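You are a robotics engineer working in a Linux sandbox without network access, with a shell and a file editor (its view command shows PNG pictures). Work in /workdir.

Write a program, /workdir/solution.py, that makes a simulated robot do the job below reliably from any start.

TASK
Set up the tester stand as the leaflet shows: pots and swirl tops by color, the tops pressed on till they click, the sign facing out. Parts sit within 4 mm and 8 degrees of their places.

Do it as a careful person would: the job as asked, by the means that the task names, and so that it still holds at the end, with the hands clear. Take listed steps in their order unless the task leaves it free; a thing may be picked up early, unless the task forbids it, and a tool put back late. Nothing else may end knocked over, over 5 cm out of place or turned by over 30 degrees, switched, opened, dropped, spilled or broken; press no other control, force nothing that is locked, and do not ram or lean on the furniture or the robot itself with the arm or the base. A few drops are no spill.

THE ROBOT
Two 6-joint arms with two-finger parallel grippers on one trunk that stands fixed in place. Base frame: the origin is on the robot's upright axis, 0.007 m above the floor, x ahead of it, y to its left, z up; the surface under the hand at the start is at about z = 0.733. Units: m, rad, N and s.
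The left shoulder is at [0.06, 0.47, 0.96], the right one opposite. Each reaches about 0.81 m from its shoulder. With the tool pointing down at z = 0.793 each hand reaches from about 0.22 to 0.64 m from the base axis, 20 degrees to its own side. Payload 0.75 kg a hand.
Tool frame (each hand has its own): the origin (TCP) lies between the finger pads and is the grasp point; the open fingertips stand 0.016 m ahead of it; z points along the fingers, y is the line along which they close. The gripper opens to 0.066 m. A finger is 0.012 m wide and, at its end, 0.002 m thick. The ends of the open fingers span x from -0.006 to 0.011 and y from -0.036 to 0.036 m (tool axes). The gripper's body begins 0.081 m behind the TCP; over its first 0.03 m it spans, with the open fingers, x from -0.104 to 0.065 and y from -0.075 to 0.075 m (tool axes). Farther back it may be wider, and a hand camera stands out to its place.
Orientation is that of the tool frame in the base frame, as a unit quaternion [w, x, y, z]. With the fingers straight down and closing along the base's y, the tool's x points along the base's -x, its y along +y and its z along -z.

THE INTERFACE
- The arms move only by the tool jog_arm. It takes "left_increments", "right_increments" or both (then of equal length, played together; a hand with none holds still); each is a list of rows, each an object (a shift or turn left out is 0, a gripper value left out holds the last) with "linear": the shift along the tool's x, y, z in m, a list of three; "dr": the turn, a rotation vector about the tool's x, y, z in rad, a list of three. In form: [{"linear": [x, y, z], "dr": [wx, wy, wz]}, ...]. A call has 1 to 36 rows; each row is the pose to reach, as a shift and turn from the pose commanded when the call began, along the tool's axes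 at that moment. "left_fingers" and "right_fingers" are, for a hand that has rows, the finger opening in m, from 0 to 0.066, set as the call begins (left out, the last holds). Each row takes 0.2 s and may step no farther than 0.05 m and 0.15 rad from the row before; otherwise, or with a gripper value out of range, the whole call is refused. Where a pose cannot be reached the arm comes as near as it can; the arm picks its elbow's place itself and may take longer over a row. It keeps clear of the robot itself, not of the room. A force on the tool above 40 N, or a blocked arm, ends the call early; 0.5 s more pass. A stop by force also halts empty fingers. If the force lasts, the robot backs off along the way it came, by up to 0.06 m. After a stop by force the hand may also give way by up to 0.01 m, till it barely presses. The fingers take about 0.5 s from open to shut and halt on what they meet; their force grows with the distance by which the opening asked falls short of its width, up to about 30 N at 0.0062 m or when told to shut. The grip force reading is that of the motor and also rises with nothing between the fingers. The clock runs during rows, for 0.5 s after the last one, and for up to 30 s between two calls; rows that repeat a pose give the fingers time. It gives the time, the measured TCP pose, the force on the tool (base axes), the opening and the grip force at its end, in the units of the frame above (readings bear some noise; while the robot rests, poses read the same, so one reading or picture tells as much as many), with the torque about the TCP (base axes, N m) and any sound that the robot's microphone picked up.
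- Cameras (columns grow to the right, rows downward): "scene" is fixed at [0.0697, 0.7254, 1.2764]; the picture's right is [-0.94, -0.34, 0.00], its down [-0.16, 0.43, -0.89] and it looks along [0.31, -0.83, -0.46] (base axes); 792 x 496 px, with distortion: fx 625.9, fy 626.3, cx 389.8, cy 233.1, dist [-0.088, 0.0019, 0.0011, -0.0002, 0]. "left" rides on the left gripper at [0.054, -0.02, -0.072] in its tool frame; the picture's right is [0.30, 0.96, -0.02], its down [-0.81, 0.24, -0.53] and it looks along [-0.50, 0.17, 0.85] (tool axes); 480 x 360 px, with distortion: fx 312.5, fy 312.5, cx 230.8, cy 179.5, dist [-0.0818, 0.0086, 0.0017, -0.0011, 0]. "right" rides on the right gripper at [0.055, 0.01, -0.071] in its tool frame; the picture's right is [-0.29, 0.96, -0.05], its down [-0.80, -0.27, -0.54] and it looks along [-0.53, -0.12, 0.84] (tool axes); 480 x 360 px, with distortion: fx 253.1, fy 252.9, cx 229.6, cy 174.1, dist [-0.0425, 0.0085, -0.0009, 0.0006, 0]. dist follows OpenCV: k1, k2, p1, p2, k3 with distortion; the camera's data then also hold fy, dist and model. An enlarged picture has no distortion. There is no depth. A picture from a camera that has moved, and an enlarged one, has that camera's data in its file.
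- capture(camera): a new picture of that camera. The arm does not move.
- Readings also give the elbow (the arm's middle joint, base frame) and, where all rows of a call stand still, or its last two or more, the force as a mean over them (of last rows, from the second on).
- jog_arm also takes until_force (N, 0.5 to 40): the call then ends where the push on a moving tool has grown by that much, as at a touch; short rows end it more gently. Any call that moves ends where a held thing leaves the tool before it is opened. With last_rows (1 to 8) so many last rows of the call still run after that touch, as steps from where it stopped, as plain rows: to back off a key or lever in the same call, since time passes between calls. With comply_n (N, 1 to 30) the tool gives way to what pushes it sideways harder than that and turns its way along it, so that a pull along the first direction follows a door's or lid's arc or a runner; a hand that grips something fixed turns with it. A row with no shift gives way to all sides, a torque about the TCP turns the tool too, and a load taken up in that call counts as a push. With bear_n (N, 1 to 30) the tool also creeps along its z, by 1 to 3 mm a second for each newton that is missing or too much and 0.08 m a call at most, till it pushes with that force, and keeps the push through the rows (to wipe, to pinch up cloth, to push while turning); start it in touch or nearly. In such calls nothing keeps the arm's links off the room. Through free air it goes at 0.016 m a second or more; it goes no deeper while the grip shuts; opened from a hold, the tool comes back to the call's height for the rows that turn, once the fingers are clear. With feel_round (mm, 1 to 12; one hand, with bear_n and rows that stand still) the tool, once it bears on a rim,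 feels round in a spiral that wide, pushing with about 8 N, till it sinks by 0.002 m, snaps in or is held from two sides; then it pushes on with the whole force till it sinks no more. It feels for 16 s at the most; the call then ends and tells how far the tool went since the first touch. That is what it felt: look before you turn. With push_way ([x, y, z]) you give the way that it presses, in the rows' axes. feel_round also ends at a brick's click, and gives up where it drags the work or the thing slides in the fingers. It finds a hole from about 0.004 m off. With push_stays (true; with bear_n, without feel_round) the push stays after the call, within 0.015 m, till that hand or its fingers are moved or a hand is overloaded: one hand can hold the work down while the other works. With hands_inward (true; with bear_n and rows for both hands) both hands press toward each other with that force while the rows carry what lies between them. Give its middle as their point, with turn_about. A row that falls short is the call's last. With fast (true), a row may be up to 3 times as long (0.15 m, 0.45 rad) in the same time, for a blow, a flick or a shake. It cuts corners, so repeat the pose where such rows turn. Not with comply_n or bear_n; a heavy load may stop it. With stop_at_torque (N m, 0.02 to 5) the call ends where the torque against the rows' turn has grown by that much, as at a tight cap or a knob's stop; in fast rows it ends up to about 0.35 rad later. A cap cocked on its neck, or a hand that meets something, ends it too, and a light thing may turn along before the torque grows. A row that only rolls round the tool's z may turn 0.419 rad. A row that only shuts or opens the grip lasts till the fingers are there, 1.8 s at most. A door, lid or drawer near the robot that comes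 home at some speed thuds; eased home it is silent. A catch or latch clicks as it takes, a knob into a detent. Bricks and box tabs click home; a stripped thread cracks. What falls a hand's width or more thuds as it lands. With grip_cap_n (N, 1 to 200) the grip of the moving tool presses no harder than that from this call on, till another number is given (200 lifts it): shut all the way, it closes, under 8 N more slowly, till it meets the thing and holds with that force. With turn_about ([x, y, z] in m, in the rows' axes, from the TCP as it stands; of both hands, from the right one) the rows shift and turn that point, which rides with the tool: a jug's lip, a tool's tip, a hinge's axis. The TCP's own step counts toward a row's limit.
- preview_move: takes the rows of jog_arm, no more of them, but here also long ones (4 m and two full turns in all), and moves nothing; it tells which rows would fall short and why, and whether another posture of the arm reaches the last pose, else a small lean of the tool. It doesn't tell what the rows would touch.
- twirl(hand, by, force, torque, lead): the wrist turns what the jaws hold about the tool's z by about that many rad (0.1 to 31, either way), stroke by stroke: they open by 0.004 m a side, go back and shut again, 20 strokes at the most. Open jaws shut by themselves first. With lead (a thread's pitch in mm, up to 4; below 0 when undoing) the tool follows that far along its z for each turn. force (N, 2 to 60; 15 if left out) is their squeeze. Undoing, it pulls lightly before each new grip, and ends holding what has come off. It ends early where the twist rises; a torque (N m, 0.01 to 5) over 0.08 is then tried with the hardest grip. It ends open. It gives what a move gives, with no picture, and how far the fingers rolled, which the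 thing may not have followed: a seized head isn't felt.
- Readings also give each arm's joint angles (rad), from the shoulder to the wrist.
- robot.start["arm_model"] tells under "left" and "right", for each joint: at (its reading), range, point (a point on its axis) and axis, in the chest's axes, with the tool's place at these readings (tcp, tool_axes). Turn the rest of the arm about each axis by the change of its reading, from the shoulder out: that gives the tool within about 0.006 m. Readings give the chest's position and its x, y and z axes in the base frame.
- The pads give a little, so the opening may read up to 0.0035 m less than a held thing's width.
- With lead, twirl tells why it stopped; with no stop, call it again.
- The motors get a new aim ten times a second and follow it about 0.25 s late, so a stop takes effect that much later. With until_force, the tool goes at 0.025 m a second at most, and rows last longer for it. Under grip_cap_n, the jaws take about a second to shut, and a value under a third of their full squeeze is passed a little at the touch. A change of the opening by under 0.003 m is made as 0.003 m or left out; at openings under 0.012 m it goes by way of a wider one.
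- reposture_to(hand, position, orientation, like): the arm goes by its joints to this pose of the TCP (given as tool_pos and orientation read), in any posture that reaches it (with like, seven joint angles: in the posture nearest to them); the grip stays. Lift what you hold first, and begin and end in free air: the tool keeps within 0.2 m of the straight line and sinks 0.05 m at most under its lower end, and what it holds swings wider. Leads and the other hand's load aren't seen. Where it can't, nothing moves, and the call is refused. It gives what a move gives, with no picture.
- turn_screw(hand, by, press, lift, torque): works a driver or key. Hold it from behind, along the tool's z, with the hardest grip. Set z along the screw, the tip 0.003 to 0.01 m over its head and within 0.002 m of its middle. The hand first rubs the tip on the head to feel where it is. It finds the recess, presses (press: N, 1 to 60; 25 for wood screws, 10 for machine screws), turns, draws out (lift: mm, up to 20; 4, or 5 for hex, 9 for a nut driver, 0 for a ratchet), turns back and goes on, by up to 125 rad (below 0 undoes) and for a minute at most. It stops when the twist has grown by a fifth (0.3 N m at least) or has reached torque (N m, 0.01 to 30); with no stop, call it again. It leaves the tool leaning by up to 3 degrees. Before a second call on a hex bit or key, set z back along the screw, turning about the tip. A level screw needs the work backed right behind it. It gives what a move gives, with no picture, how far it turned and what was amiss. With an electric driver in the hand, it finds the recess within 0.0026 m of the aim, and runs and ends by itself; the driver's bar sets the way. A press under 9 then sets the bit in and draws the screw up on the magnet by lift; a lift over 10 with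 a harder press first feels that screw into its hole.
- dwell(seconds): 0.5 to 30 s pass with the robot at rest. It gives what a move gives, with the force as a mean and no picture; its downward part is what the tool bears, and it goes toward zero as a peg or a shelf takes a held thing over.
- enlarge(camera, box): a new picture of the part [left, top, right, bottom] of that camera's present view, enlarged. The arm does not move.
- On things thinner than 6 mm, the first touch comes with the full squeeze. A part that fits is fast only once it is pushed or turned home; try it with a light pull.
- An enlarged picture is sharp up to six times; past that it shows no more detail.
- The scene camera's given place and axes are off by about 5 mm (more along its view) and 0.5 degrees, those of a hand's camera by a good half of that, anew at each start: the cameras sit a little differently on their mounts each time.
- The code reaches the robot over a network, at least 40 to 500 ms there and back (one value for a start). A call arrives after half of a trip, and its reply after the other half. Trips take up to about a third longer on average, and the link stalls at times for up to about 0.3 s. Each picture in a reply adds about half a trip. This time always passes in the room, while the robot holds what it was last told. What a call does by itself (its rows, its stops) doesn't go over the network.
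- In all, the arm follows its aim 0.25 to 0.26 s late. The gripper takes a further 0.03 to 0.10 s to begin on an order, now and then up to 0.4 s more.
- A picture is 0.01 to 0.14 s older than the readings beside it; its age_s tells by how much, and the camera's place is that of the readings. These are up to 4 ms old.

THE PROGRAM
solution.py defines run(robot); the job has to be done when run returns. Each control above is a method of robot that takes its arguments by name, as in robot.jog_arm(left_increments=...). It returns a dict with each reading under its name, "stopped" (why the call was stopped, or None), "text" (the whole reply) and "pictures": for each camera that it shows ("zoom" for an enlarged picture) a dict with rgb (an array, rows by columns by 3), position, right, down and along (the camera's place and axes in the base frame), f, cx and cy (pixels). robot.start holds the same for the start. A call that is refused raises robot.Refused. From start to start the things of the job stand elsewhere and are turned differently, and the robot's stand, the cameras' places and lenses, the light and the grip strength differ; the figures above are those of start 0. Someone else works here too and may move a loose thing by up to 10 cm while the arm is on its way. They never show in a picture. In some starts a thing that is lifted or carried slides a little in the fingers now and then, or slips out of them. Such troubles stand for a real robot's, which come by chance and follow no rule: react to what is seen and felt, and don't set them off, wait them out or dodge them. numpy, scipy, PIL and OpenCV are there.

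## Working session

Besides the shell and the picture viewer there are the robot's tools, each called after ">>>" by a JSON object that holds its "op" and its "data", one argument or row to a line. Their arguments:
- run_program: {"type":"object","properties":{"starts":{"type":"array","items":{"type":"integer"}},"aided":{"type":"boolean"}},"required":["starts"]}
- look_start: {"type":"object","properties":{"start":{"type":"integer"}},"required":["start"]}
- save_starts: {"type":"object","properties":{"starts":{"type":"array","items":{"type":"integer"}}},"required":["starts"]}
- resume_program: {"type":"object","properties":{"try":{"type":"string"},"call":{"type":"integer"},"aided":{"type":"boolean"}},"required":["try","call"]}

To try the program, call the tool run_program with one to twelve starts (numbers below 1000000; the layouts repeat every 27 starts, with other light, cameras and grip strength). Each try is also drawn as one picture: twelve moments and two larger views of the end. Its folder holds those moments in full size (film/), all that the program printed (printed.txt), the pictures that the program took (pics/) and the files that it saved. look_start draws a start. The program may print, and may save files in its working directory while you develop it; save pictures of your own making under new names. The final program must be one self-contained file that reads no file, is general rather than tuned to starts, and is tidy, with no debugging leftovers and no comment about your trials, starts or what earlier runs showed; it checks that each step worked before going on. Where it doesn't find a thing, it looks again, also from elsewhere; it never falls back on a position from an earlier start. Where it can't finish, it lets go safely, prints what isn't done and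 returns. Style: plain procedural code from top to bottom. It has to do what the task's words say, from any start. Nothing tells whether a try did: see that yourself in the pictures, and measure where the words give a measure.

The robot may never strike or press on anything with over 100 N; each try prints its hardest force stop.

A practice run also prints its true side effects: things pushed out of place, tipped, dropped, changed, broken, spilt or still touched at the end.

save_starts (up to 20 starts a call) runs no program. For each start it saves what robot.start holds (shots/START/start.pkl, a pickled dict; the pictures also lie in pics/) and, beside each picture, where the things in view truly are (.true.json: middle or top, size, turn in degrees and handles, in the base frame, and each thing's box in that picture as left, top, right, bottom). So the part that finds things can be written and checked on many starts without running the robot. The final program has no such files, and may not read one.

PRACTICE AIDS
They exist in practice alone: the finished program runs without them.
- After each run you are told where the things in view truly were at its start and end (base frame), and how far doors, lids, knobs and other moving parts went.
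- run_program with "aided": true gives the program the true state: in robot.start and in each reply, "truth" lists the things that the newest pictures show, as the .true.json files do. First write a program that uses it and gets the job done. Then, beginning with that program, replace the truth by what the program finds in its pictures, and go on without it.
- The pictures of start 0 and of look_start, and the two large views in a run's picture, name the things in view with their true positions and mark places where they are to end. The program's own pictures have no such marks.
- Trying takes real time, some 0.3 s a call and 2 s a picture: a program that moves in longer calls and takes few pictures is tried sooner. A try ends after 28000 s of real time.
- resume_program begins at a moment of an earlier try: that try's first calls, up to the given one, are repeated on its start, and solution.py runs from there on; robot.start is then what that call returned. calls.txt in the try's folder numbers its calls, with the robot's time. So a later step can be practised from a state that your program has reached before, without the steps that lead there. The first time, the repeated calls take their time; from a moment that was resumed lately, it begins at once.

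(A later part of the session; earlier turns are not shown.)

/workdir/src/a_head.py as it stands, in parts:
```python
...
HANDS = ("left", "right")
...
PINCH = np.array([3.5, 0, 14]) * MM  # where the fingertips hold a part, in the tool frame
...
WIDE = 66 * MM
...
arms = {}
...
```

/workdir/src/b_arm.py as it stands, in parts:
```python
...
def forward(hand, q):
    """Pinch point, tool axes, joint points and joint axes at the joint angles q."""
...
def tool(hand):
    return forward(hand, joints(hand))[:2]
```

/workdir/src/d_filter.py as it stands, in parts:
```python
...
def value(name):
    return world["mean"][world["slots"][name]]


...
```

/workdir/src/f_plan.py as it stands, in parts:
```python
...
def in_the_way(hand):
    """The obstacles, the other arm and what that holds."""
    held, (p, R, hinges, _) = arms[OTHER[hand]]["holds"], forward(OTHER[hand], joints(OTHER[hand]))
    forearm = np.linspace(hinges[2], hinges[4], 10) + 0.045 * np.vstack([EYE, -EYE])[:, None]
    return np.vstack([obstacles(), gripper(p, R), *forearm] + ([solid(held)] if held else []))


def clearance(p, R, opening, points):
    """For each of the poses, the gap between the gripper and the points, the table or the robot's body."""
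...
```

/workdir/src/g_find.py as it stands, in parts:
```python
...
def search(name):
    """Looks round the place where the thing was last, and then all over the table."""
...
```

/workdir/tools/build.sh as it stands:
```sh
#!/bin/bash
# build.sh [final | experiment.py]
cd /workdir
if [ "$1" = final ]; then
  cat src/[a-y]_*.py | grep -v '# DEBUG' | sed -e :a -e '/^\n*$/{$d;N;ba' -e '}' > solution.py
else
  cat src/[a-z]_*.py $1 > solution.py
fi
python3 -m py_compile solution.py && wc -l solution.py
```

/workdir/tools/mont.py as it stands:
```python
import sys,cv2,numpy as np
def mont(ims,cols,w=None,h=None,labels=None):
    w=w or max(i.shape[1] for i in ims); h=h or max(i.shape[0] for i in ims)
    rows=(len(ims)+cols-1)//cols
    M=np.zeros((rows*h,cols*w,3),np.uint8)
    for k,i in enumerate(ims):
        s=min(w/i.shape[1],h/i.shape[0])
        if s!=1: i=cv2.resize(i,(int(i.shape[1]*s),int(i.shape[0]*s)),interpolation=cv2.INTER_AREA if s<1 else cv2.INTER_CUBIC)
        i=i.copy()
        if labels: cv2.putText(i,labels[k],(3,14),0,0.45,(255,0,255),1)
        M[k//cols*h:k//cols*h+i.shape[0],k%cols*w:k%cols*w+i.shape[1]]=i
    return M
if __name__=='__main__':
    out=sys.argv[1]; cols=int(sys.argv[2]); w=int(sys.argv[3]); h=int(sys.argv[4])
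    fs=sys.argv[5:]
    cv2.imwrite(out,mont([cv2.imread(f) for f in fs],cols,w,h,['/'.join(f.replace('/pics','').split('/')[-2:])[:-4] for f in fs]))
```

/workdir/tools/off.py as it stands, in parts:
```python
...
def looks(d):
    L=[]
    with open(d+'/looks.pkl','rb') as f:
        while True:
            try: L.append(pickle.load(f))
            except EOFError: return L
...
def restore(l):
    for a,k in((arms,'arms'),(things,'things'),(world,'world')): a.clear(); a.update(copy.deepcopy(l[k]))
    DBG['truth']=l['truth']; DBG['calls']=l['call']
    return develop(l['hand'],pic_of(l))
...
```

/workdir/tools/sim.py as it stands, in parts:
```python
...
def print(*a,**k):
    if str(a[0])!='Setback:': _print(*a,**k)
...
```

>>> {"op": "run_program", "data": {
  "starts": [14,15,16,17,18,19,20,21,22,23,24,25]
}}

```text
start 14: the program ran to its end; ended at 684 s after 405 calls; force stops 0; side effects: none; picture: runs/035_start14/film.png
truly, at the start (base frame, m): tester stand middle [0.478, -0.024, 0.759], turned -2.0 degrees; red tester pot middle [0.43, -0.193, 0.75], turned 79.0 degrees; orange tester pot middle [0.48, 0.249, 0.75], turned 132.0 degrees; yellow tester pot middle [0.372, -0.238, 0.75], turned 172.0 degrees; green tester pot middle [0.613, 0.168, 0.75], turned -123.0 degrees; blue tester pot middle [0.616, 0.319, 0.75], turned -24.0 degrees; tester sign middle [0.616, -0.343, 0.793], turned -94.0 degrees; red swirl top middle [0.25, -0.211, 0.755], turned 55.0 degrees; orange swirl top middle [0.45, -0.296, 0.755], turned 86.0 degrees; yellow swirl top middle [0.404, 0.249, 0.755], turned 54.0 degrees; green swirl top middle [0.547, -0.245, 0.755], turned -165.0 degrees; blue swirl top middle [0.374, 0.15, 0.755], turned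 24.0 degrees; glue stick pack middle [0.435, -0.481, 0.785], turned -89.0 degrees; crayon box middle [0.535, -0.524, 0.788], turned -122.0 degrees; shelf divider middle [0.38, -0.533, 0.765], turned -94.0 degrees; shelf divider middle [0.378, -0.57, 0.765], turned -94.0 degrees
truly, at the end (base frame, m): tester stand middle [0.478, -0.023, 0.759], turned -2.0 degrees; red tester pot middle [0.37, -0.026, 0.774], turned 86.0 degrees; orange tester pot middle [0.424, -0.029, 0.774], turned 138.0 degrees; yellow tester pot middle [0.477, -0.031, 0.774], turned 165.0 degrees; green tester pot middle [0.531, -0.033, 0.774], turned -143.0 degrees; blue tester pot middle [0.585, -0.035, 0.774], turned -127.0 degrees; tester sign middle [0.499, -0.148, 0.74], turned -8.0 degrees; red swirl top middle [0.37, -0.026, 0.798], turned -85.0 degrees; orange swirl top middle [0.424, -0.029, 0.798], turned 106.0 degrees; yellow swirl top middle [0.477, -0.031, 0.798], turned -66.0 degrees; green swirl top middle [0.531, -0.033, 0.798], turned -144.0 degrees; blue swirl top middle [0.585, -0.035, 0.798], turned 1.0 degrees; glue stick pack middle [0.435, -0.481, 0.785], turned -89.0 degrees; shelf divider middle [0.38, -0.533, 0.765], turned -94.0 degrees; shelf divider middle [0.378, -0.57, 0.765], turned -94.0 degrees; shelf divider middle [0.375, -0.607, 0.765], turned -94.0 degrees
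Setback: the left arm was stopped: out of reach
Setback: it found no way there; nothing moved
Setback: the right arm was stopped: out of reach
Setback: it found no way there; nothing moved
Setback: the right arm was stopped: out of reach
Setback: it found no way there; nothing moved
Setback: the right arm was stopped: out of reach
Setback: it found no way there; nothing moved
Setback: the right arm was stopped: out of reach
Setback: it found no way there; nothing moved
Not done: sign

start 15: the program ran to its end; ended at 613 s after 360 calls; force stops 0; side effects: none; picture: runs/035_start15/film.png
truly, at the start (base frame, m): tester stand middle [0.493, 0.009, 0.768], turned -88.0 degrees; red tester pot middle [0.53, 0.33, 0.758], turned -99.0 degrees; orange tester pot middle [0.621, 0.256, 0.758], turned -159.0 degrees; yellow tester pot middle [0.58, -0.21, 0.758], turned -17.0 degrees; green tester pot middle [0.649, -0.092, 0.758], turned -77.0 degrees; blue tester pot middle [0.453, -0.255, 0.758], turned 68.0 degrees; tester sign middle [0.706, -0.247, 0.807], turned -87.0 degrees; red swirl top middle [0.302, -0.282, 0.764], turned -58.0 degrees; orange swirl top middle [0.484, 0.265, 0.764], turned 179.0 degrees; yellow swirl top middle [0.361, 0.368, 0.764], turned 127.0 degrees; green swirl top middle [0.338, -0.164, 0.764], turned -139.0 degrees; blue swirl top middle [0.308, 0.155, 0.764], turned -143.0 degrees; glue stick pack middle [0.565, -0.41, 0.787], turned -57.0 degrees
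truly, at the end (base frame, m): tester stand middle [0.493, 0.009, 0.768], turned -88.0 degrees; red tester pot middle [0.48, 0.132, 0.785], turned -120.0 degrees; orange tester pot middle [0.482, 0.07, 0.785], turned 177.0 degrees; yellow tester pot middle [0.484, 0.009, 0.785], turned 5.0 degrees; green tester pot middle [0.486, -0.054, 0.785], turned -33.0 degrees; blue tester pot middle [0.489, -0.115, 0.785], turned 79.0 degrees; tester sign middle [0.54, 0.011, 0.828], turned -88.0 degrees; red swirl top middle [0.48, 0.132, 0.813], turned -28.0 degrees; orange swirl top middle [0.482, 0.07, 0.813], turned 159.0 degrees; yellow swirl top middle [0.484, 0.009, 0.813], turned 114.0 degrees; green swirl top middle [0.486, -0.054, 0.813], turned -138.0 degrees; blue swirl top middle [0.489, -0.115, 0.813], turned -171.0 degrees; shelf divider middle [0.496, -0.461, 0.774], turned -87.0 degrees; shelf divider middle [0.498, -0.503, 0.774], turned -87.0 degrees; shelf divider middle [0.5, -0.544, 0.774], turned -87.0 degrees; glue stick pack middle [0.565, -0.41, 0.787], turned -57.0 degrees
The tester stand is set up.

start 16: the program ran to its end; ended at 518 s after 349 calls; force stops 0; side effects: none; picture: runs/035_start16/film.png
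truly, at the start (base frame, m): tester stand middle [0.452, 0.015, 0.756], turned 172.0 degrees; red tester pot middle [0.646, -0.182, 0.747], turned 112.0 degrees; orange tester pot middle [0.452, 0.198, 0.747], turned -99.0 degrees; yellow tester pot middle [0.595, 0.203, 0.747], turned 133.0 degrees; green tester pot middle [0.295, -0.11, 0.747], turned 11.0 degrees; blue tester pot middle [0.484, -0.318, 0.747], turned -105.0 degrees; tester sign middle [0.658, -0.283, 0.792], turned -93.0 degrees; red swirl top middle [0.462, 0.125, 0.752], turned -80.0 degrees; orange swirl top middle [0.509, 0.367, 0.752], turned 51.0 degrees; yellow swirl top middle [0.542, -0.121, 0.752], turned -143.0 degrees; green swirl top middle [0.516, 0.219, 0.752], turned 67.0 degrees; blue swirl top middle [0.441, -0.194, 0.752], turned 106.0 degrees; glue stick pack middle [0.514, -0.416, 0.778], turned -45.0 degrees; shelf divider middle [0.428, -0.472, 0.766], turned -93.0 degrees
truly, at the end (base frame, m): tester stand middle [0.452, 0.014, 0.756], turned 172.0 degrees; red tester pot middle [0.565, 0.007, 0.772], turned 144.0 degrees; orange tester pot middle [0.509, 0.015, 0.772], turned -138.0 degrees; yellow tester pot middle [0.452, 0.022, 0.772], turned 112.0 degrees; green tester pot middle [0.396, 0.03, 0.772], turned -80.0 degrees; blue tester pot middle [0.34, 0.038, 0.772], turned -50.0 degrees; tester sign middle [0.447, -0.027, 0.812], turned 172.0 degrees; red swirl top middle [0.565, 0.007, 0.798], turned -38.0 degrees; orange swirl top middle [0.509, 0.015, 0.798], turned -27.0 degrees; yellow swirl top middle [0.452, 0.022, 0.798], turned -125.0 degrees; green swirl top middle [0.396, 0.03, 0.798], turned 44.0 degrees; blue swirl top middle [0.34, 0.038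, 0.798], turned 100.0 degrees; shelf divider middle [0.428, -0.472, 0.766], turned -93.0 degrees; shelf divider middle [0.425, -0.515, 0.766], turned -93.0 degrees; shelf divider middle [0.423, -0.559, 0.766], turned -93.0 degrees; glue stick pack middle [0.514, -0.416, 0.778], turned -45.0 degrees
The tester stand is set up.

start 17: the program ran to its end; ended at 723 s after 403 calls; force stops 0; side effects: none; picture: runs/035_start17/film.png
truly, at the start (base frame, m): tester stand middle [0.431, 0.066, 0.754], turned 9.0 degrees; red tester pot middle [0.347, 0.425, 0.744], turned -57.0 degrees; orange tester pot middle [0.424, 0.288, 0.744], turned 17.0 degrees; green tester pot middle [0.582, -0.255, 0.744], turned -26.0 degrees; blue tester pot middle [0.344, 0.27, 0.744], turned -169.0 degrees; tester sign middle [0.689, -0.15, 0.791], turned -79.0 degrees; red swirl top middle [0.481, 0.281, 0.75], turned -93.0 degrees; orange swirl top middle [0.448, -0.228, 0.75], turned -103.0 degrees; yellow swirl top middle [0.516, -0.042, 0.75], turned -154.0 degrees; green swirl top middle [0.535, -0.144, 0.75], turned -53.0 degrees; blue swirl top middle [0.593, -0.168, 0.75], turned 167.0 degrees; front fence middle [0.577, -0.689, 0.754], turned -75.0 degrees; shelf divider middle [0.556, -0.47, 0.759], turned -75.0 degrees; shelf divider middle [0.547, -0.434, 0.759], turned -75.0 degrees; shelf divider middle [0.537, -0.397, 0.759], turned -75.0 degrees; yellow price ticket middle [0.638, -0.901, 0.754], turned -75.0 degrees
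truly, at the end (base frame, m): tester stand middle [0.431, 0.066, 0.754], turned 9.0 degrees; red tester pot middle [0.317, 0.039, 0.77], turned -78.0 degrees; orange tester pot middle [0.373, 0.048, 0.77], turned 6.0 degrees; yellow tester pot middle [0.432, 0.057, 0.77], turned -161.0 degrees; green tester pot middle [0.49, 0.067, 0.77], turned 77.0 degrees; blue tester pot middle [0.548, 0.076, 0.77], turned -83.0 degrees; tester sign middle [0.424, 0.106, 0.811], turned 9.0 degrees; red swirl top middle [0.317, 0.039, 0.796], turned -99.0 degrees; orange swirl top middle [0.373, 0.048, 0.796], turned -79.0 degrees; yellow swirl top middle [0.432, 0.057, 0.796], turned -142.0 degrees; green swirl top middle [0.49, 0.067, 0.796], turned -111.0 degrees; blue swirl top middle [0.548, 0.076, 0.796], turned -135.0 degrees; shelf divider middle [0.537, -0.397, 0.759], turned -75.0 degrees; shelf divider middle [0.547, -0.434, 0.759], turned -75.0 degrees; shelf divider middle [0.556, -0.47, 0.759], turned -75.0 degrees; glue stick pack middle [0.627, -0.316, 0.777], turned -113.0 degrees
The tester stand is set up.

start 18: the program ran to its end; ended at 552 s after 375 calls; force stops 0; side effects: none; picture: runs/035_start18/film.png
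truly, at the start (base frame, m): tester stand middle [0.4, -0.035, 0.765], turned 169.0 degrees; red tester pot middle [0.423, -0.349, 0.756], turned -160.0 degrees; orange tester pot middle [0.687, 0.202, 0.756], turned -117.0 degrees; yellow tester pot middle [0.279, -0.164, 0.756], turned -98.0 degrees; green tester pot middle [0.46, -0.245, 0.756], turned 53.0 degrees; blue tester pot middle [0.57, -0.25, 0.756], turned -92.0 degrees; tester sign middle [0.635, -0.329, 0.8], turned -96.0 degrees; red swirl top middle [0.361, 0.221, 0.762], turned 55.0 degrees; orange swirl top middle [0.608, 0.149, 0.762], turned -132.0 degrees; yellow swirl top middle [0.447, 0.353, 0.762], turned -138.0 degrees; green swirl top middle [0.637, -0.189, 0.762], turned -43.0 degrees; blue swirl top middle [0.586, 0.331, 0.762], turned 36.0 degrees; glue stick pack middle [0.503, -0.47, 0.787], turned -67.0 degrees; shelf divider middle [0.407, -0.502, 0.772], turned -92.0 degrees; crayon box middle [0.59, -0.462, 0.791], turned -140.0 degrees; shelf divider middle [0.39, -0.549, 0.772], turned -96.0 degrees
truly, at the end (base frame, m): tester stand middle [0.4, -0.035, 0.765], turned 169.0 degrees; red tester pot middle [0.512, -0.049, 0.781], turned -165.0 degrees; orange tester pot middle [0.457, -0.037, 0.781], turned -130.0 degrees; yellow tester pot middle [0.402, -0.027, 0.781], turned 135.0 degrees; green tester pot middle [0.347, -0.017, 0.781], turned 52.0 degrees; blue tester pot middle [0.293, -0.006, 0.781], turned -97.0 degrees; tester sign middle [0.391, -0.078, 0.82], turned 169.0 degrees; red swirl top middle [0.512, -0.049, 0.806], turned -117.0 degrees; orange swirl top middle [0.457, -0.037, 0.806], turned -154.0 degrees; yellow swirl top middle [0.402, -0.027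, 0.806], turned -174.0 degrees; green swirl top middle [0.347, -0.017, 0.806], turned -13.0 degrees; blue swirl top middle [0.293, -0.006, 0.806], turned 44.0 degrees; shelf divider middle [0.407, -0.502, 0.772], turned -92.0 degrees; shelf divider middle [0.39, -0.549, 0.772], turned -96.0 degrees; shelf divider middle [0.386, -0.587, 0.772], turned -96.0 degrees; glue stick pack middle [0.503, -0.47, 0.787], turned -67.0 degrees
The tester stand is set up.

start 19: the program ran to its end; ended at 796 s after 439 calls; force stops 0; side effects: none; picture: runs/035_start19/film.png
truly, at the start (base frame, m): tester stand middle [0.479, 0.117, 0.769], turned -3.0 degrees; red tester pot middle [0.36, 0.319, 0.76], turned -27.0 degrees; orange tester pot middle [0.311, 0.269, 0.76], turned -8.0 degrees; yellow tester pot middle [0.465, 0.24, 0.76], turned 12.0 degrees; green tester pot middle [0.567, 0.412, 0.76], turned 44.0 degrees; blue tester pot middle [0.386, -0.03, 0.76], turned 34.0 degrees; tester sign middle [0.668, -0.218, 0.803], turned -89.0 degrees; red swirl top middle [0.604, -0.094, 0.765], turned 161.0 degrees; orange swirl top middle [0.468, 0.453, 0.765], turned 69.0 degrees; yellow swirl top middle [0.387, -0.173, 0.765], turned -134.0 degrees; green swirl top middle [0.623, -0.207, 0.765], turned 66.0 degrees; blue swirl top middle [0.516, -0.109, 0.765], turned -69.0 degrees; glue stick pack middle [0.565, -0.358, 0.795], turned -77.0 degrees; shelf divider middle [0.452, -0.427, 0.777], turned -89.0 degrees; shelf divider middle [0.452, -0.467, 0.777], turned -89.0 degrees
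truly, at the end (base frame, m): tester stand middle [0.479, 0.117, 0.769], turned -3.0 degrees; red tester pot middle [0.371, 0.114, 0.784], turned -33.0 degrees; orange tester pot middle [0.426, 0.112, 0.784], turned -14.0 degrees; yellow tester pot middle [0.479, 0.11, 0.784], turned 4.0 degrees; green tester pot middle [0.533, 0.108, 0.784], turned -1.0 degrees; blue tester pot middle [0.587, 0.105, 0.784], turned 56.0 degrees; tester sign middle [0.481, 0.157, 0.821], turned -3.0 degrees; red swirl top middle [0.371, 0.114, 0.808], turned 180.0 degrees; orange swirl top middle [0.426, 0.112, 0.808], turned 42.0 degrees; yellow swirl top middle [0.479, 0.11, 0.808], turned -144.0 degrees; green swirl top middle [0.533, 0.108, 0.808], turned 140.0 degrees; blue swirl top middle [0.587, 0.105, 0.808], turned -49.0 degrees; shelf divider middle [0.452, -0.427, 0.777], turned -89.0 degrees; shelf divider middle [0.452, -0.467, 0.777], turned -89.0 degrees; shelf divider middle [0.453, -0.506, 0.777], turned -89.0 degrees; glue stick pack middle [0.565, -0.358, 0.795], turned -77.0 degrees
The tester stand is set up.

start 20: the program ran to its end; ended at 655 s after 377 calls; force stops 0; side effects: none; picture: runs/035_start20/film.png
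truly, at the start (base frame, m): tester stand middle [0.413, 0.035, 0.752], turned -156.0 degrees; red tester pot middle [0.485, 0.203, 0.743], turned 32.0 degrees; orange tester pot middle [0.592, 0.247, 0.743], turned -132.0 degrees; yellow tester pot middle [0.395, 0.16, 0.743], turned -71.0 degrees; green tester pot middle [0.497, -0.322, 0.743], turned 164.0 degrees; blue tester pot middle [0.367, -0.135, 0.743], turned -155.0 degrees; tester sign middle [0.664, -0.336, 0.786], turned -90.0 degrees; red swirl top middle [0.606, -0.145, 0.748], turned 104.0 degrees; orange swirl top middle [0.499, -0.19, 0.748], turned 46.0 degrees; yellow swirl top middle [0.475, 0.309, 0.748], turned -157.0 degrees; green swirl top middle [0.267, -0.3, 0.748], turned -37.0 degrees; blue swirl top middle [0.563, 0.207, 0.748], turned 150.0 degrees
truly, at the end (base frame, m): tester stand middle [0.413, 0.035, 0.752], turned -156.0 degrees; red tester pot middle [0.509, 0.085, 0.767], turned 35.0 degrees; orange tester pot middle [0.46, 0.063, 0.767], turned -169.0 degrees; yellow tester pot middle [0.41, 0.042, 0.767], turned -50.0 degrees; green tester pot middle [0.36, 0.02, 0.767], turned -157.0 degrees; blue tester pot middle [0.31, -0.001, 0.767], turned -142.0 degrees; tester sign middle [0.43, -0.004, 0.805], turned -156.0 degrees; red swirl top middle [0.509, 0.085, 0.791], turned 62.0 degrees; orange swirl top middle [0.46, 0.063, 0.791], turned 23.0 degrees; yellow swirl top middle [0.41, 0.042, 0.791], turned -156.0 degrees; green swirl top middle [0.36, 0.02, 0.791], turned -170.0 degrees; blue swirl top middle [0.31, -0.001, 0.791], turned 173.0 degrees; shelf divider middle [0.435, -0.548, 0.759], turned -90.0 degrees; shelf divider middle [0.434, -0.586, 0.759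], turned -90.0 degrees; shelf divider middle [0.434, -0.625, 0.759], turned -90.0 degrees; glue stick pack middle [0.555, -0.488, 0.777], turned -74.0 degrees
Setback: the green top is not where it was
The tester stand is set up.

start 21: the program ran to its end; ended at 699 s after 459 calls; force stops 0; side effects: none; picture: runs/035_start21/film.png
truly, at the start (base frame, m): tester stand middle [0.449, 0.076, 0.754], turned 139.0 degrees; red tester pot middle [0.529, 0.362, 0.745], turned -78.0 degrees; orange tester pot middle [0.533, 0.215, 0.745], turned -37.0 degrees; yellow tester pot middle [0.527, -0.168, 0.745], turned -99.0 degrees; green tester pot middle [0.349, 0.232, 0.745], turned -90.0 degrees; blue tester pot middle [0.559, 0.303, 0.745], turned 4.0 degrees; tester sign middle [0.665, -0.22, 0.789], turned -90.0 degrees; red swirl top middle [0.597, -0.257, 0.75], turned 48.0 degrees; orange swirl top middle [0.453, -0.152, 0.75], turned 77.0 degrees; yellow swirl top middle [0.382, -0.285, 0.75], turned 155.0 degrees; green swirl top middle [0.417, 0.292, 0.75], turned -56.0 degrees; blue swirl top middle [0.481, -0.209, 0.75], turned -60.0 degrees; shelf divider middle [0.417, -0.414, 0.762], turned -78.0 degrees; glue stick pack middle [0.531, -0.361, 0.778], turned -104.0 degrees; shelf divider middle [0.443, -0.463, 0.762], turned -90.0 degrees; shelf divider middle [0.442, -0.503, 0.762], turned -90.0 degrees
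truly, at the end (base frame, m): tester stand middle [0.449, 0.076, 0.754], turned 139.0 degrees; red tester pot middle [0.537, 0.008, 0.77], turned -19.0 degrees; orange tester pot middle [0.495, 0.045, 0.77], turned -68.0 degrees; yellow tester pot middle [0.454, 0.082, 0.77], turned -119.0 degrees; green tester pot middle [0.412, 0.118, 0.77], turned -49.0 degrees; blue tester pot middle [0.371, 0.155, 0.77], turned -22.0 degrees; tester sign middle [0.421, 0.043, 0.808], turned 139.0 degrees; red swirl top middle [0.537, 0.008, 0.794], turned 108.0 degrees; orange swirl top middle [0.495, 0.045, 0.794], turned 174.0 degrees; yellow swirl top middle [0.454, 0.082, 0.794], turned 163.0 degrees; green swirl top middle [0.412, 0.118, 0.794], turned -79.0 degrees; blue swirl top middle [0.371, 0.155, 0.794], turned -69.0 degrees; shelf divider middle [0.417, -0.414, 0.762], turned -78.0 degrees; shelf divider middle [0.443, -0.463, 0.762], turned -90.0 degrees; shelf divider middle [0.442, -0.503, 0.762], turned -90.0 degrees; glue stick pack middle [0.531, -0.361, 0.778], turned -104.0 degrees
Setback: the blue top is not where it was
Setback: the blue top catches on the rim
The tester stand is set up.

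start 22: the program ran to its end; ended at 731 s after 448 calls; force stops 0; side effects: none; picture: runs/035_start22/film.png
truly, at the start (base frame, m): tester stand middle [0.488, -0.091, 0.764], turned -162.0 degrees; red tester pot middle [0.631, -0.227, 0.755], turned 47.0 degrees; orange tester pot middle [0.542, -0.256, 0.755], turned -7.0 degrees; yellow tester pot middle [0.434, 0.332, 0.755], turned -131.0 degrees; green tester pot middle [0.591, -0.178, 0.755], turned -65.0 degrees; blue tester pot middle [0.436, -0.343, 0.755], turned -39.0 degrees; tester sign middle [0.711, -0.271, 0.798], turned -82.0 degrees; red swirl top middle [0.27, 0.191, 0.76], turned -7.0 degrees; orange swirl top middle [0.61, 0.243, 0.76], turned -132.0 degrees; yellow swirl top middle [0.531, 0.219, 0.76], turned -132.0 degrees; green swirl top middle [0.398, -0.216, 0.76], turned 162.0 degrees; blue swirl top middle [0.487, 0.274, 0.76], turned 83.0 degrees
truly, at the end (base frame, m): tester stand middle [0.488, -0.091, 0.764], turned -162.0 degrees; red tester pot middle [0.589, -0.05, 0.779], turned 47.0 degrees; orange tester pot middle [0.537, -0.067, 0.779], turned 31.0 degrees; yellow tester pot middle [0.485, -0.083, 0.779], turned -131.0 degrees; green tester pot middle [0.433, -0.101, 0.779], turned -36.0 degrees; blue tester pot middle [0.382, -0.118, 0.779], turned -7.0 degrees; tester sign middle [0.5, -0.128, 0.817], turned -162.0 degrees; red swirl top middle [0.589, -0.05, 0.803], turned -36.0 degrees; orange swirl top middle [0.537, -0.067, 0.803], turned -73.0 degrees; yellow swirl top middle [0.485, -0.083, 0.803], turned 132.0 degrees; green swirl top middle [0.433, -0.101, 0.803], turned 120.0 degrees; blue swirl top middle [0.382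, -0.118, 0.803], turned -172.0 degrees; shelf divider middle [0.521, -0.505, 0.772], turned -82.0 degrees; shelf divider middle [0.47, -0.598, 0.769], turned -87.0 degrees; shelf divider middle [0.526, -0.544, 0.772], turned -82.0 degrees; glue stick pack middle [0.601, -0.421, 0.788], turned -125.0 degrees
The tester stand is set up.

start 23: the program ran to its end; ended at 603 s after 376 calls; force stops 0; side effects: none; picture: runs/035_start23/film.png
truly, at the start (base frame, m): tester stand middle [0.491, 0.079, 0.77], turned -103.0 degrees; red tester pot middle [0.541, -0.177, 0.761], turned 77.0 degrees; orange tester pot middle [0.65, 0.095, 0.761], turned -83.0 degrees; yellow tester pot middle [0.386, 0.167, 0.761], turned -15.0 degrees; green tester pot middle [0.673, 0.261, 0.761], turned 138.0 degrees; blue tester pot middle [0.477, -0.234, 0.761], turned -133.0 degrees; tester sign middle [0.692, -0.235, 0.806], turned -89.0 degrees; red swirl top middle [0.627, -0.136, 0.766], turned -86.0 degrees; orange swirl top middle [0.565, 0.332, 0.766], turned 166.0 degrees; yellow swirl top middle [0.299, -0.116, 0.766], turned 16.0 degrees; green swirl top middle [0.462, 0.487, 0.766], turned -172.0 degrees; blue swirl top middle [0.391, -0.156, 0.766], turned -90.0 degrees; shelf divider middle [0.475, -0.444, 0.777], turned -89.0 degrees; glue stick pack middle [0.57, -0.406, 0.792], turned -61.0 degrees
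truly, at the end (base frame, m): tester stand middle [0.491, 0.079, 0.77], turned -103.0 degrees; red tester pot middle [0.508, 0.192, 0.786], turned 105.0 degrees; orange tester pot middle [0.496, 0.137, 0.786], turned -132.0 degrees; yellow tester pot middle [0.483, 0.08, 0.786], turned -27.0 degrees; green tester pot middle [0.471, 0.025, 0.786], turned 114.0 degrees; blue tester pot middle [0.458, -0.031, 0.786], turned -114.0 degrees; tester sign middle [0.533, 0.07, 0.826], turned -103.0 degrees; red swirl top middle [0.508, 0.192, 0.812], turned -63.0 degrees; orange swirl top middle [0.496, 0.137, 0.812], turned 114.0 degrees; yellow swirl top middle [0.483, 0.08, 0.812], turned 74.0 degrees; green swirl top middle [0.471, 0.025, 0.812], turned 137.0 degrees; blue swirl top middle [0.458, -0.031, 0.812], turned -86.0 degrees; shelf divider middle [0.475, -0.444, 0.777], turned -89.0 degrees; shelf divider middle [0.476, -0.483, 0.777], turned -89.0 degrees; shelf divider middle [0.476, -0.523, 0.777], turned -89.0 degrees; tape pack middle [0.563, -0.491, 0.789], turned -86.0 degrees
The tester stand is set up.

start 24: the program ran to its end; ended at 781 s after 425 calls; force stops 0; side effects: none; picture: runs/035_start24/film.png
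truly, at the start (base frame, m): tester stand middle [0.462, 0.056, 0.771], turned 14.0 degrees; red tester pot middle [0.39, 0.366, 0.761], turned 67.0 degrees; orange tester pot middle [0.462, 0.22, 0.761], turned 179.0 degrees; yellow tester pot middle [0.353, -0.119, 0.761], turned -108.0 degrees; green tester pot middle [0.589, 0.205, 0.761], turned -76.0 degrees; blue tester pot middle [0.274, 0.238, 0.761], turned 88.0 degrees; tester sign middle [0.682, -0.198, 0.809], turned -86.0 degrees; red swirl top middle [0.362, 0.142, 0.767], turned 72.0 degrees; orange swirl top middle [0.466, -0.251, 0.767], turned -148.0 degrees; yellow swirl top middle [0.525, -0.095, 0.767], turned 90.0 degrees; green swirl top middle [0.567, -0.041, 0.767], turned -154.0 degrees; blue swirl top middle [0.501, -0.374, 0.767], turned -90.0 degrees
truly, at the end (base frame, m): tester stand middle [0.462, 0.056, 0.771], turned 14.0 degrees; red tester pot middle [0.347, 0.019, 0.788], turned 56.0 degrees; orange tester pot middle [0.405, 0.033, 0.788], turned 170.0 degrees; yellow tester pot middle [0.464, 0.048, 0.788], turned -94.0 degrees; green tester pot middle [0.522, 0.063, 0.788], turned -91.0 degrees; blue tester pot middle [0.581, 0.076, 0.788], turned -142.0 degrees; tester sign middle [0.452, 0.101, 0.83], turned 14.0 degrees; red swirl top middle [0.347, 0.019, 0.815], turned 92.0 degrees; orange swirl top middle [0.405, 0.033, 0.815], turned -91.0 degrees; yellow swirl top middle [0.464, 0.048, 0.815], turned 86.0 degrees; green swirl top middle [0.522, 0.063, 0.815], turned -153.0 degrees; blue swirl top middle [0.581, 0.076, 0.815], turned 51.0 degrees; shelf divider middle [0.501, -0.448, 0.777], turned -80.0 degrees; shelf divider middle [0.524, -0.484, 0.777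], turned -79.0 degrees; shelf divider middle [0.531, -0.522, 0.777], turned -79.0 degrees; glue stick pack middle [0.596, -0.396, 0.792], turned -105.0 degrees
Setback: the blue pot is not where it was
Setback: the blue pot is not where it was
The tester stand is set up.

start 25: the program ran to its end; ended at 672 s after 409 calls; force stops 0; side effects: none; picture: runs/035_start25/film.png
truly, at the start (base frame, m): tester stand middle [0.488, -0.063, 0.751], turned -30.0 degrees; red tester pot middle [0.535, 0.262, 0.742], turned -144.0 degrees; orange tester pot middle [0.245, -0.254, 0.742], turned -170.0 degrees; yellow tester pot middle [0.643, 0.239, 0.742], turned -65.0 degrees; green tester pot middle [0.415, -0.262, 0.742], turned 168.0 degrees; blue tester pot middle [0.521, -0.278, 0.742], turned 12.0 degrees; tester sign middle [0.593, -0.363, 0.786], turned -100.0 degrees; red swirl top middle [0.467, -0.267, 0.747], turned -89.0 degrees; orange swirl top middle [0.321, 0.174, 0.747], turned 30.0 degrees; yellow swirl top middle [0.545, 0.158, 0.747], turned -118.0 degrees; green swirl top middle [0.382, -0.379, 0.747], turned 95.0 degrees; blue swirl top middle [0.295, 0.09, 0.747], turned -72.0 degrees; glue stick pack middle [0.427, -0.519, 0.774], turned -76.0 degrees; shelf divider middle [0.34, -0.524, 0.761], turned -100.0 degrees; shelf divider middle [0.332, -0.565, 0.761], turned -100.0 degrees
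truly, at the end (base frame, m): tester stand middle [0.488, -0.063, 0.751], turned -30.0 degrees; red tester pot middle [0.388, -0.014, 0.767], turned -175.0 degrees; orange tester pot middle [0.436, -0.041, 0.767], turned -37.0 degrees; yellow tester pot middle [0.484, -0.069, 0.767], turned -96.0 degrees; green tester pot middle [0.531, -0.098, 0.767], turned 146.0 degrees; blue tester pot middle [0.579, -0.125, 0.767], turned 52.0 degrees; tester sign middle [0.51, -0.026, 0.805], turned -30.0 degrees; red swirl top middle [0.388, -0.014, 0.791], turned -106.0 degrees; orange swirl top middle [0.436, -0.041, 0.791], turned 85.0 degrees; yellow swirl top middle [0.484, -0.069, 0.791], turned -78.0 degrees; green swirl top middle [0.531, -0.098, 0.791], turned 150.0 degrees; blue swirl top middle [0.579, -0.125, 0.791], turned -150.0 degrees; shelf divider middle [0.34, -0.524, 0.761], turned -100.0 degrees; glue stick pack middle [0.427, -0.519, 0.774], turned -76.0 degrees; shelf divider middle [0.332, -0.565, 0.761], turned -100.0 degrees; shelf divider middle [0.325, -0.606, 0.761], turned -100.0 degrees
Setback: the green top is not where it was
The tester stand is set up.
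```

```bash
cd /workdir; ls runs/035_start14; tail -32 runs/035_start14/calls.txt | cut -c1-200; ls runs/035_start14/pics | tail -12
```

```text
calls.txt
film
film.png
pics
printed.txt
solution.py
369 594.5 s jog_arm
370 595.5 s jog_arm
371 596.6 s jog_arm
372 597.9 s jog_arm
373 599.0 s jog_arm
374 600.8 s jog_arm
375 602.8 s jog_arm
376 605.4 s jog_arm
377 607.5 s jog_arm
378 609.1 s jog_arm
379 610.9 s jog_arm
380 615.5 s jog_arm
381 619.8 s jog_arm
382 620.1 s capture
383 622.5 s jog_arm
384 622.9 s capture
385 627.5 s jog_arm
386 634.4 s jog_arm
387 642.5 s jog_arm
388 645.7 s jog_arm
389 646.9 s jog_arm
390 648.1 s jog_arm
391 649.3 s jog_arm
392 650.5 s jog_arm
393 658.8 s jog_arm
394 665.4 s jog_arm
395 670.6 s jog_arm
396 674.4 s jog_arm
397 675.6 s jog_arm
398 677.1 s jog_arm
399 679.5 s jog_arm
400 683.7 s jog_arm
384_right.json
384_right.png
399_right.json
399_right.png
402_right.json
402_right.png
404_right.json
404_right.png
425_left.json
425_left.png
427_left.json
427_left.png
```

View /workdir/runs/035_start14/film.png

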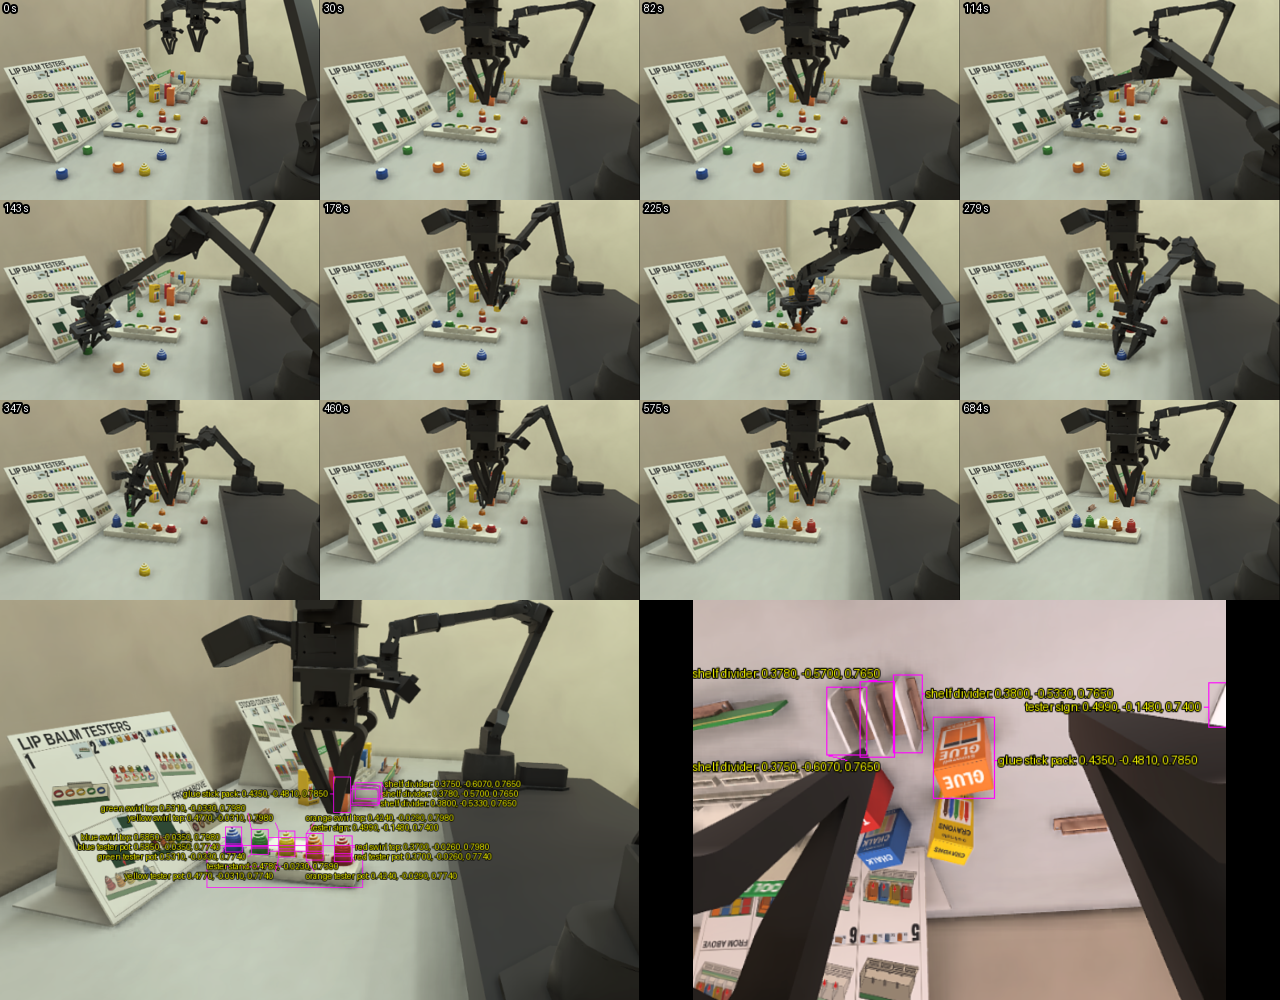

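```bash
cd /workdir && cat tmp/sign.py; tools/build.sh
```

```text
def next_part(setbacks):
    if not is_done('sign') and setbacks.count('sign')<5 and 'sign' not in world['lost']: return 'sign'
    raise StopIteration
_do=do_the_job
def do_the_job(t):
    try: return _do(t)
    except StopIteration: return False
PARTS_=PARTS
1760 solution.py
```

>>> {"op": "run_program", "data": {
  "starts": [14],
  "aided": true
}}

```text
start 14: the program ran to its end; ended at 663 s after 392 calls; force stops 0; side effects: none; picture: runs/036_start14/film.png
truly, at the start (base frame, m): tester stand middle [0.478, -0.024, 0.759], turned -2.0 degrees; red tester pot middle [0.43, -0.193, 0.75], turned 79.0 degrees; orange tester pot middle [0.48, 0.249, 0.75], turned 132.0 degrees; yellow tester pot middle [0.372, -0.238, 0.75], turned 172.0 degrees; green tester pot middle [0.613, 0.168, 0.75], turned -123.0 degrees; blue tester pot middle [0.616, 0.319, 0.75], turned -24.0 degrees; tester sign middle [0.616, -0.343, 0.793], turned -94.0 degrees; red swirl top middle [0.25, -0.211, 0.755], turned 55.0 degrees; orange swirl top middle [0.45, -0.296, 0.755], turned 86.0 degrees; yellow swirl top middle [0.404, 0.249, 0.755], turned 54.0 degrees; green swirl top middle [0.547, -0.245, 0.755], turned -165.0 degrees; blue swirl top middle [0.374, 0.15, 0.755], turned 24.0 degrees; glue stick pack middle [0.435, -0.481, 0.785], turned -89.0 degrees; crayon box middle [0.535, -0.524, 0.788], turned -122.0 degrees; shelf divider middle [0.38, -0.533, 0.765], turned -94.0 degrees; shelf divider middle [0.378, -0.57, 0.765], turned -94.0 degrees
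truly, at the end (base frame, m): tester stand middle [0.478, -0.024, 0.759], turned -2.0 degrees; red tester pot middle [0.371, -0.027, 0.774], turned 84.0 degrees; orange tester pot middle [0.424, -0.029, 0.774], turned 137.0 degrees; yellow tester pot middle [0.478, -0.032, 0.774], turned 172.0 degrees; green tester pot middle [0.531, -0.034, 0.774], turned 175.0 degrees; blue tester pot middle [0.586, -0.036, 0.774], turned -127.0 degrees; tester sign middle [0.496, -0.16, 0.74], turned -5.0 degrees; red swirl top middle [0.371, -0.027, 0.798], turned -89.0 degrees; orange swirl top middle [0.424, -0.029, 0.798], turned 98.0 degrees; yellow swirl top middle [0.478, -0.032, 0.798], turned 150.0 degrees; green swirl top middle [0.531, -0.034, 0.798], turned -150.0 degrees; blue swirl top middle [0.586, -0.036, 0.798], turned 2.0 degrees; glue stick pack middle [0.435, -0.481, 0.785], turned -89.0 degrees; shelf divider middle [0.38, -0.533, 0.765], turned -94.0 degrees; shelf divider middle [0.378, -0.57, 0.765], turned -94.0 degrees; shelf divider middle [0.375, -0.607, 0.765], turned -94.0 degrees
Setback: the left arm was stopped: out of reach
Setback: it found no way there; nothing moved
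Setback: the right arm was stopped: out of reach
Setback: it found no way there; nothing moved
Setback: the right arm was stopped: out of reach
Setback: it found no way there; nothing moved
Setback: the right arm was stopped: out of reach
Setback: it found no way there; nothing moved
Setback: the right arm was stopped: out of reach
Setback: it found no way there; nothing moved
Not done: sign
```

```bash
cd /workdir && sed -n '/pinch on/,$p' runs/036_start14/out.txt | cut -c1-230 | head -8; n=$(grep "out of reach" runs/036_start14/out.txt | head -1 | sed 's/.*#\([0-9]*\)\].*/\1/'); awk -v n=$n '$1>=n-2 && $1<=n+7' runs/036_start14/moves.txt | cut -c1-170; cat > tmp/aa.py <<'E'
exec(open('/workdir/tools/off.py').read())
import re
def qs(d,n):
    q={}
    for ln in open(d+'/moves.txt'):
        w=ln.split()
        if int(w[0])<=n: q[w[2]]=np.array([float(x) for x in re.findall(r'\[([^\]]*)\]',ln)[-1].split()])
    return q
for d in ('runs/036_start14','runs/032_start64'):
    L=looks(d); 
    ns=[int(re.search(r'#(\d+)',l).group(1)) for l in open(d+'/out.txt') if 'other arm' in l][:2]
    restore([l for l in L if l['call']<ns[0]][-1])
    for n in ns:
        q=qs(d,n)
        for h in HANDS: arms[h]['reading']=q[h]-value(h+' joints')
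        print(d,n,'model gap',clearance(tool('left')[0],tool('left')[1][None],WIDE,in_the_way('left')),clearance(tool('right')[0],tool('right')[1][None],0,in_the_way('right')))
        (pl,Rl,Pl,_),(pr,Rr,Pr,_)=[forward(h,arms[h]['reading']) for h in HANDS]
        print(' left tcp',pl,'elbow',Pl[2],'wrist',Pl[4]); print(' right tcp',pr,'elbow',Pr[2],'wrist',Pr[4])
        print(' right links in left tool frame'); print(np.round(((np.vstack([np.linspace(Pr[2],Pr[4],5),np.linspace(Pr[4],pr,4)[1:]])-pl)@Rl+PINCH).T*1000))
E
python3 tmp/aa.py
```

```text
[600 #370] pinch on sign [True, True] [-1.616 -0.522 79.279] 36.0 sign err[0.8, 3.7, -0.1] tilt 44.1/44 yaw0.6
[605 #371] plan sign 0 [('right', 0, -35, 0)] take 0.0 rest 1.8
[623 #374] EVENT left {'left hand out of reach, approached as far as the arm can': 'row 8 (row 8: the arm would meet the other arm; short by 0.011 m and 0.035 rad)'}
[623 #374] SETBACK sign the left arm was stopped: out of reach
[623 #374] SETBACK sign it found no way there; nothing moved
[625 #376] EVENT right {'right hand out of reach, approached as far as the arm can': 'row 1 (row 1: the arm would meet the other arm; short by 0.02 m and 0.017 rad)'}
[625 #376] SETBACK sign the right arm was stopped: out of reach
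[625 #376] SETBACK sign it found no way there; nothing moved
372 612.2 right [479.7  18.2 863.1] [  3. -21.   3.  -6.  -4.   8.] [1.  1.5 0.1] 0.0017 33.1 [ 1.02  1.17  0.53 -0.56  1.18  1.21]
373 620.2 left [ 314.3  151.8 1059.5] [ -6.  -6. -18.   6.   2. -10.] [-0.8  4.  -1.8] 0.0659 0.1 [-1.08  0.46  1.03  0.39  1.8  -1.08]
374 622.7 left [ 315.8   81.4 1057.5] [-143.  366.  -69.  201. -406. -456.] [-0.5  3.7 -2.5] 0.0659 0.0 [-1.2   0.69  0.71  0.51  1.88 -1.2 ]
375 624.2 right [479.1  17.8 861.3] [ -0. -25.  -4.  -1.  -7.  -0.] [-0.6  0.5  0.4] 0.0017 32.7 [ 1.02  1.17  0.54 -0.56  1.18  1.21]
376 625.1 right [479.   18.1 861.2] [  -0.  -62. -107.   22.  101.  -66.] [-1.  -1.4 -0.7] 0.0017 32.6 [ 1.02  1.17  0.54 -0.56  1.18  1.21]
377 626.3 right [478.6  17.6 861.1] [ -0. -25.  -6.  -2.  -8.   0.] [-1.9 -3.4 -0.9] 0.0017 32.8 [ 1.02  1.17  0.54 -0.56  1.19  1.2 ]
378 627.5 right [478.6  17.6 861.2] [ -0. -24.  -7.   0.  -3.   0.] [-1.9 -3.9 -0.3] 0.0017 32.8 [ 1.02  1.17  0.54 -0.56  1.19  1.2 ]
379 628.8 right [478.6  17.6 861.2] [  0. -25.  -7.   0.  -2.   0.] [-1.8 -3.5 -0.8] 0.0017 32.9 [ 1.02  1.17  0.54 -0.56  1.19  1.2 ]
380 633.8 left [310.2 436.7 998.3] [ -0.  11. -12.  16.  12. -11.] [ 1.  -0.5  2.1] 0.0659 0.0 [-0.12 -0.15  1.89 -0.02  1.38 -0.11]
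381 641.9 right [ 496.8 -104.9  937.8] [ -1.  -6.   2. -23.   6.  22.] [ 3.3  3.6 -0.5] 0.0017 33.1 [ 0.7   0.54  1.43 -0.08  0.48  1.4 ]
runs/036_start14 374 model gap [0.014] [0.011]
 left tcp [0.312 0.077 1.055] elbow [0.132 0.292 1.198] wrist [0.243 0.018 1.248]
 right tcp [0.482 0.02  0.868] elbow [ 0.204 -0.229  1.08 ] wrist [0.356 0.027 1.041]
 right links in left tool frame
[[ 126.   88.   50.   11.  -27.  -43.  -59.  -76.]
 [-264. -213. -162. -110.  -59.  -82. -106. -129.]
 [-130.  -91.  -51.  -12.   27.   93.  158.  224.]]
runs/036_start14 376 model gap [0.016] [0.013]
 left tcp [0.312 0.077 1.055] elbow [0.132 0.292 1.198] wrist [0.243 0.018 1.248]
 right tcp [0.481 0.018 0.864] elbow [ 0.204 -0.229  1.08 ] wrist [0.356 0.027 1.038]
 right links in left tool frame
[[ 126.   88.   50.   13.  -25.  -41.  -57.  -73.]
 [-264. -213. -162. -111.  -60.  -84. -107. -131.]
 [-130.  -90.  -50.  -10.   30.   95.  161.  226.]]
runs/032_start64 347 model gap [0.009] [0.02]
 left tcp [ 0.241 -0.029  0.957] elbow [0.094 0.253 1.173] wrist [ 0.141 -0.042  1.145]
 right tcp [ 0.432 -0.032  0.881] elbow [ 0.199 -0.261  1.135] wrist [ 0.362 -0.015  1.083]
 right links in left tool frame
[[ -61.  -86. -111. -136. -162. -150. -139. -127.]
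 [-218. -156.  -95.  -34.   28.   17.    6.   -4.]
 [-177. -142. -107.  -72.  -37.   33.  102.  172.]]
runs/032_start64 352 model gap [0.023] [0.023]
 left tcp [ 0.24  -0.03   0.986] elbow [0.094 0.253 1.173] wrist [ 0.141 -0.043  1.175]
 right tcp [ 0.432 -0.033  0.893] elbow [ 0.198 -0.263  1.138] wrist [ 0.362 -0.016  1.094]
 right links in left tool frame
[[ -47.  -74. -100. -127. -154. -143. -132. -121.]
 [-220. -158.  -97.  -35.   27.   16.    5.   -6.]
 [-154. -121.  -88.  -55.  -22.   48.  117.  187.]]
```

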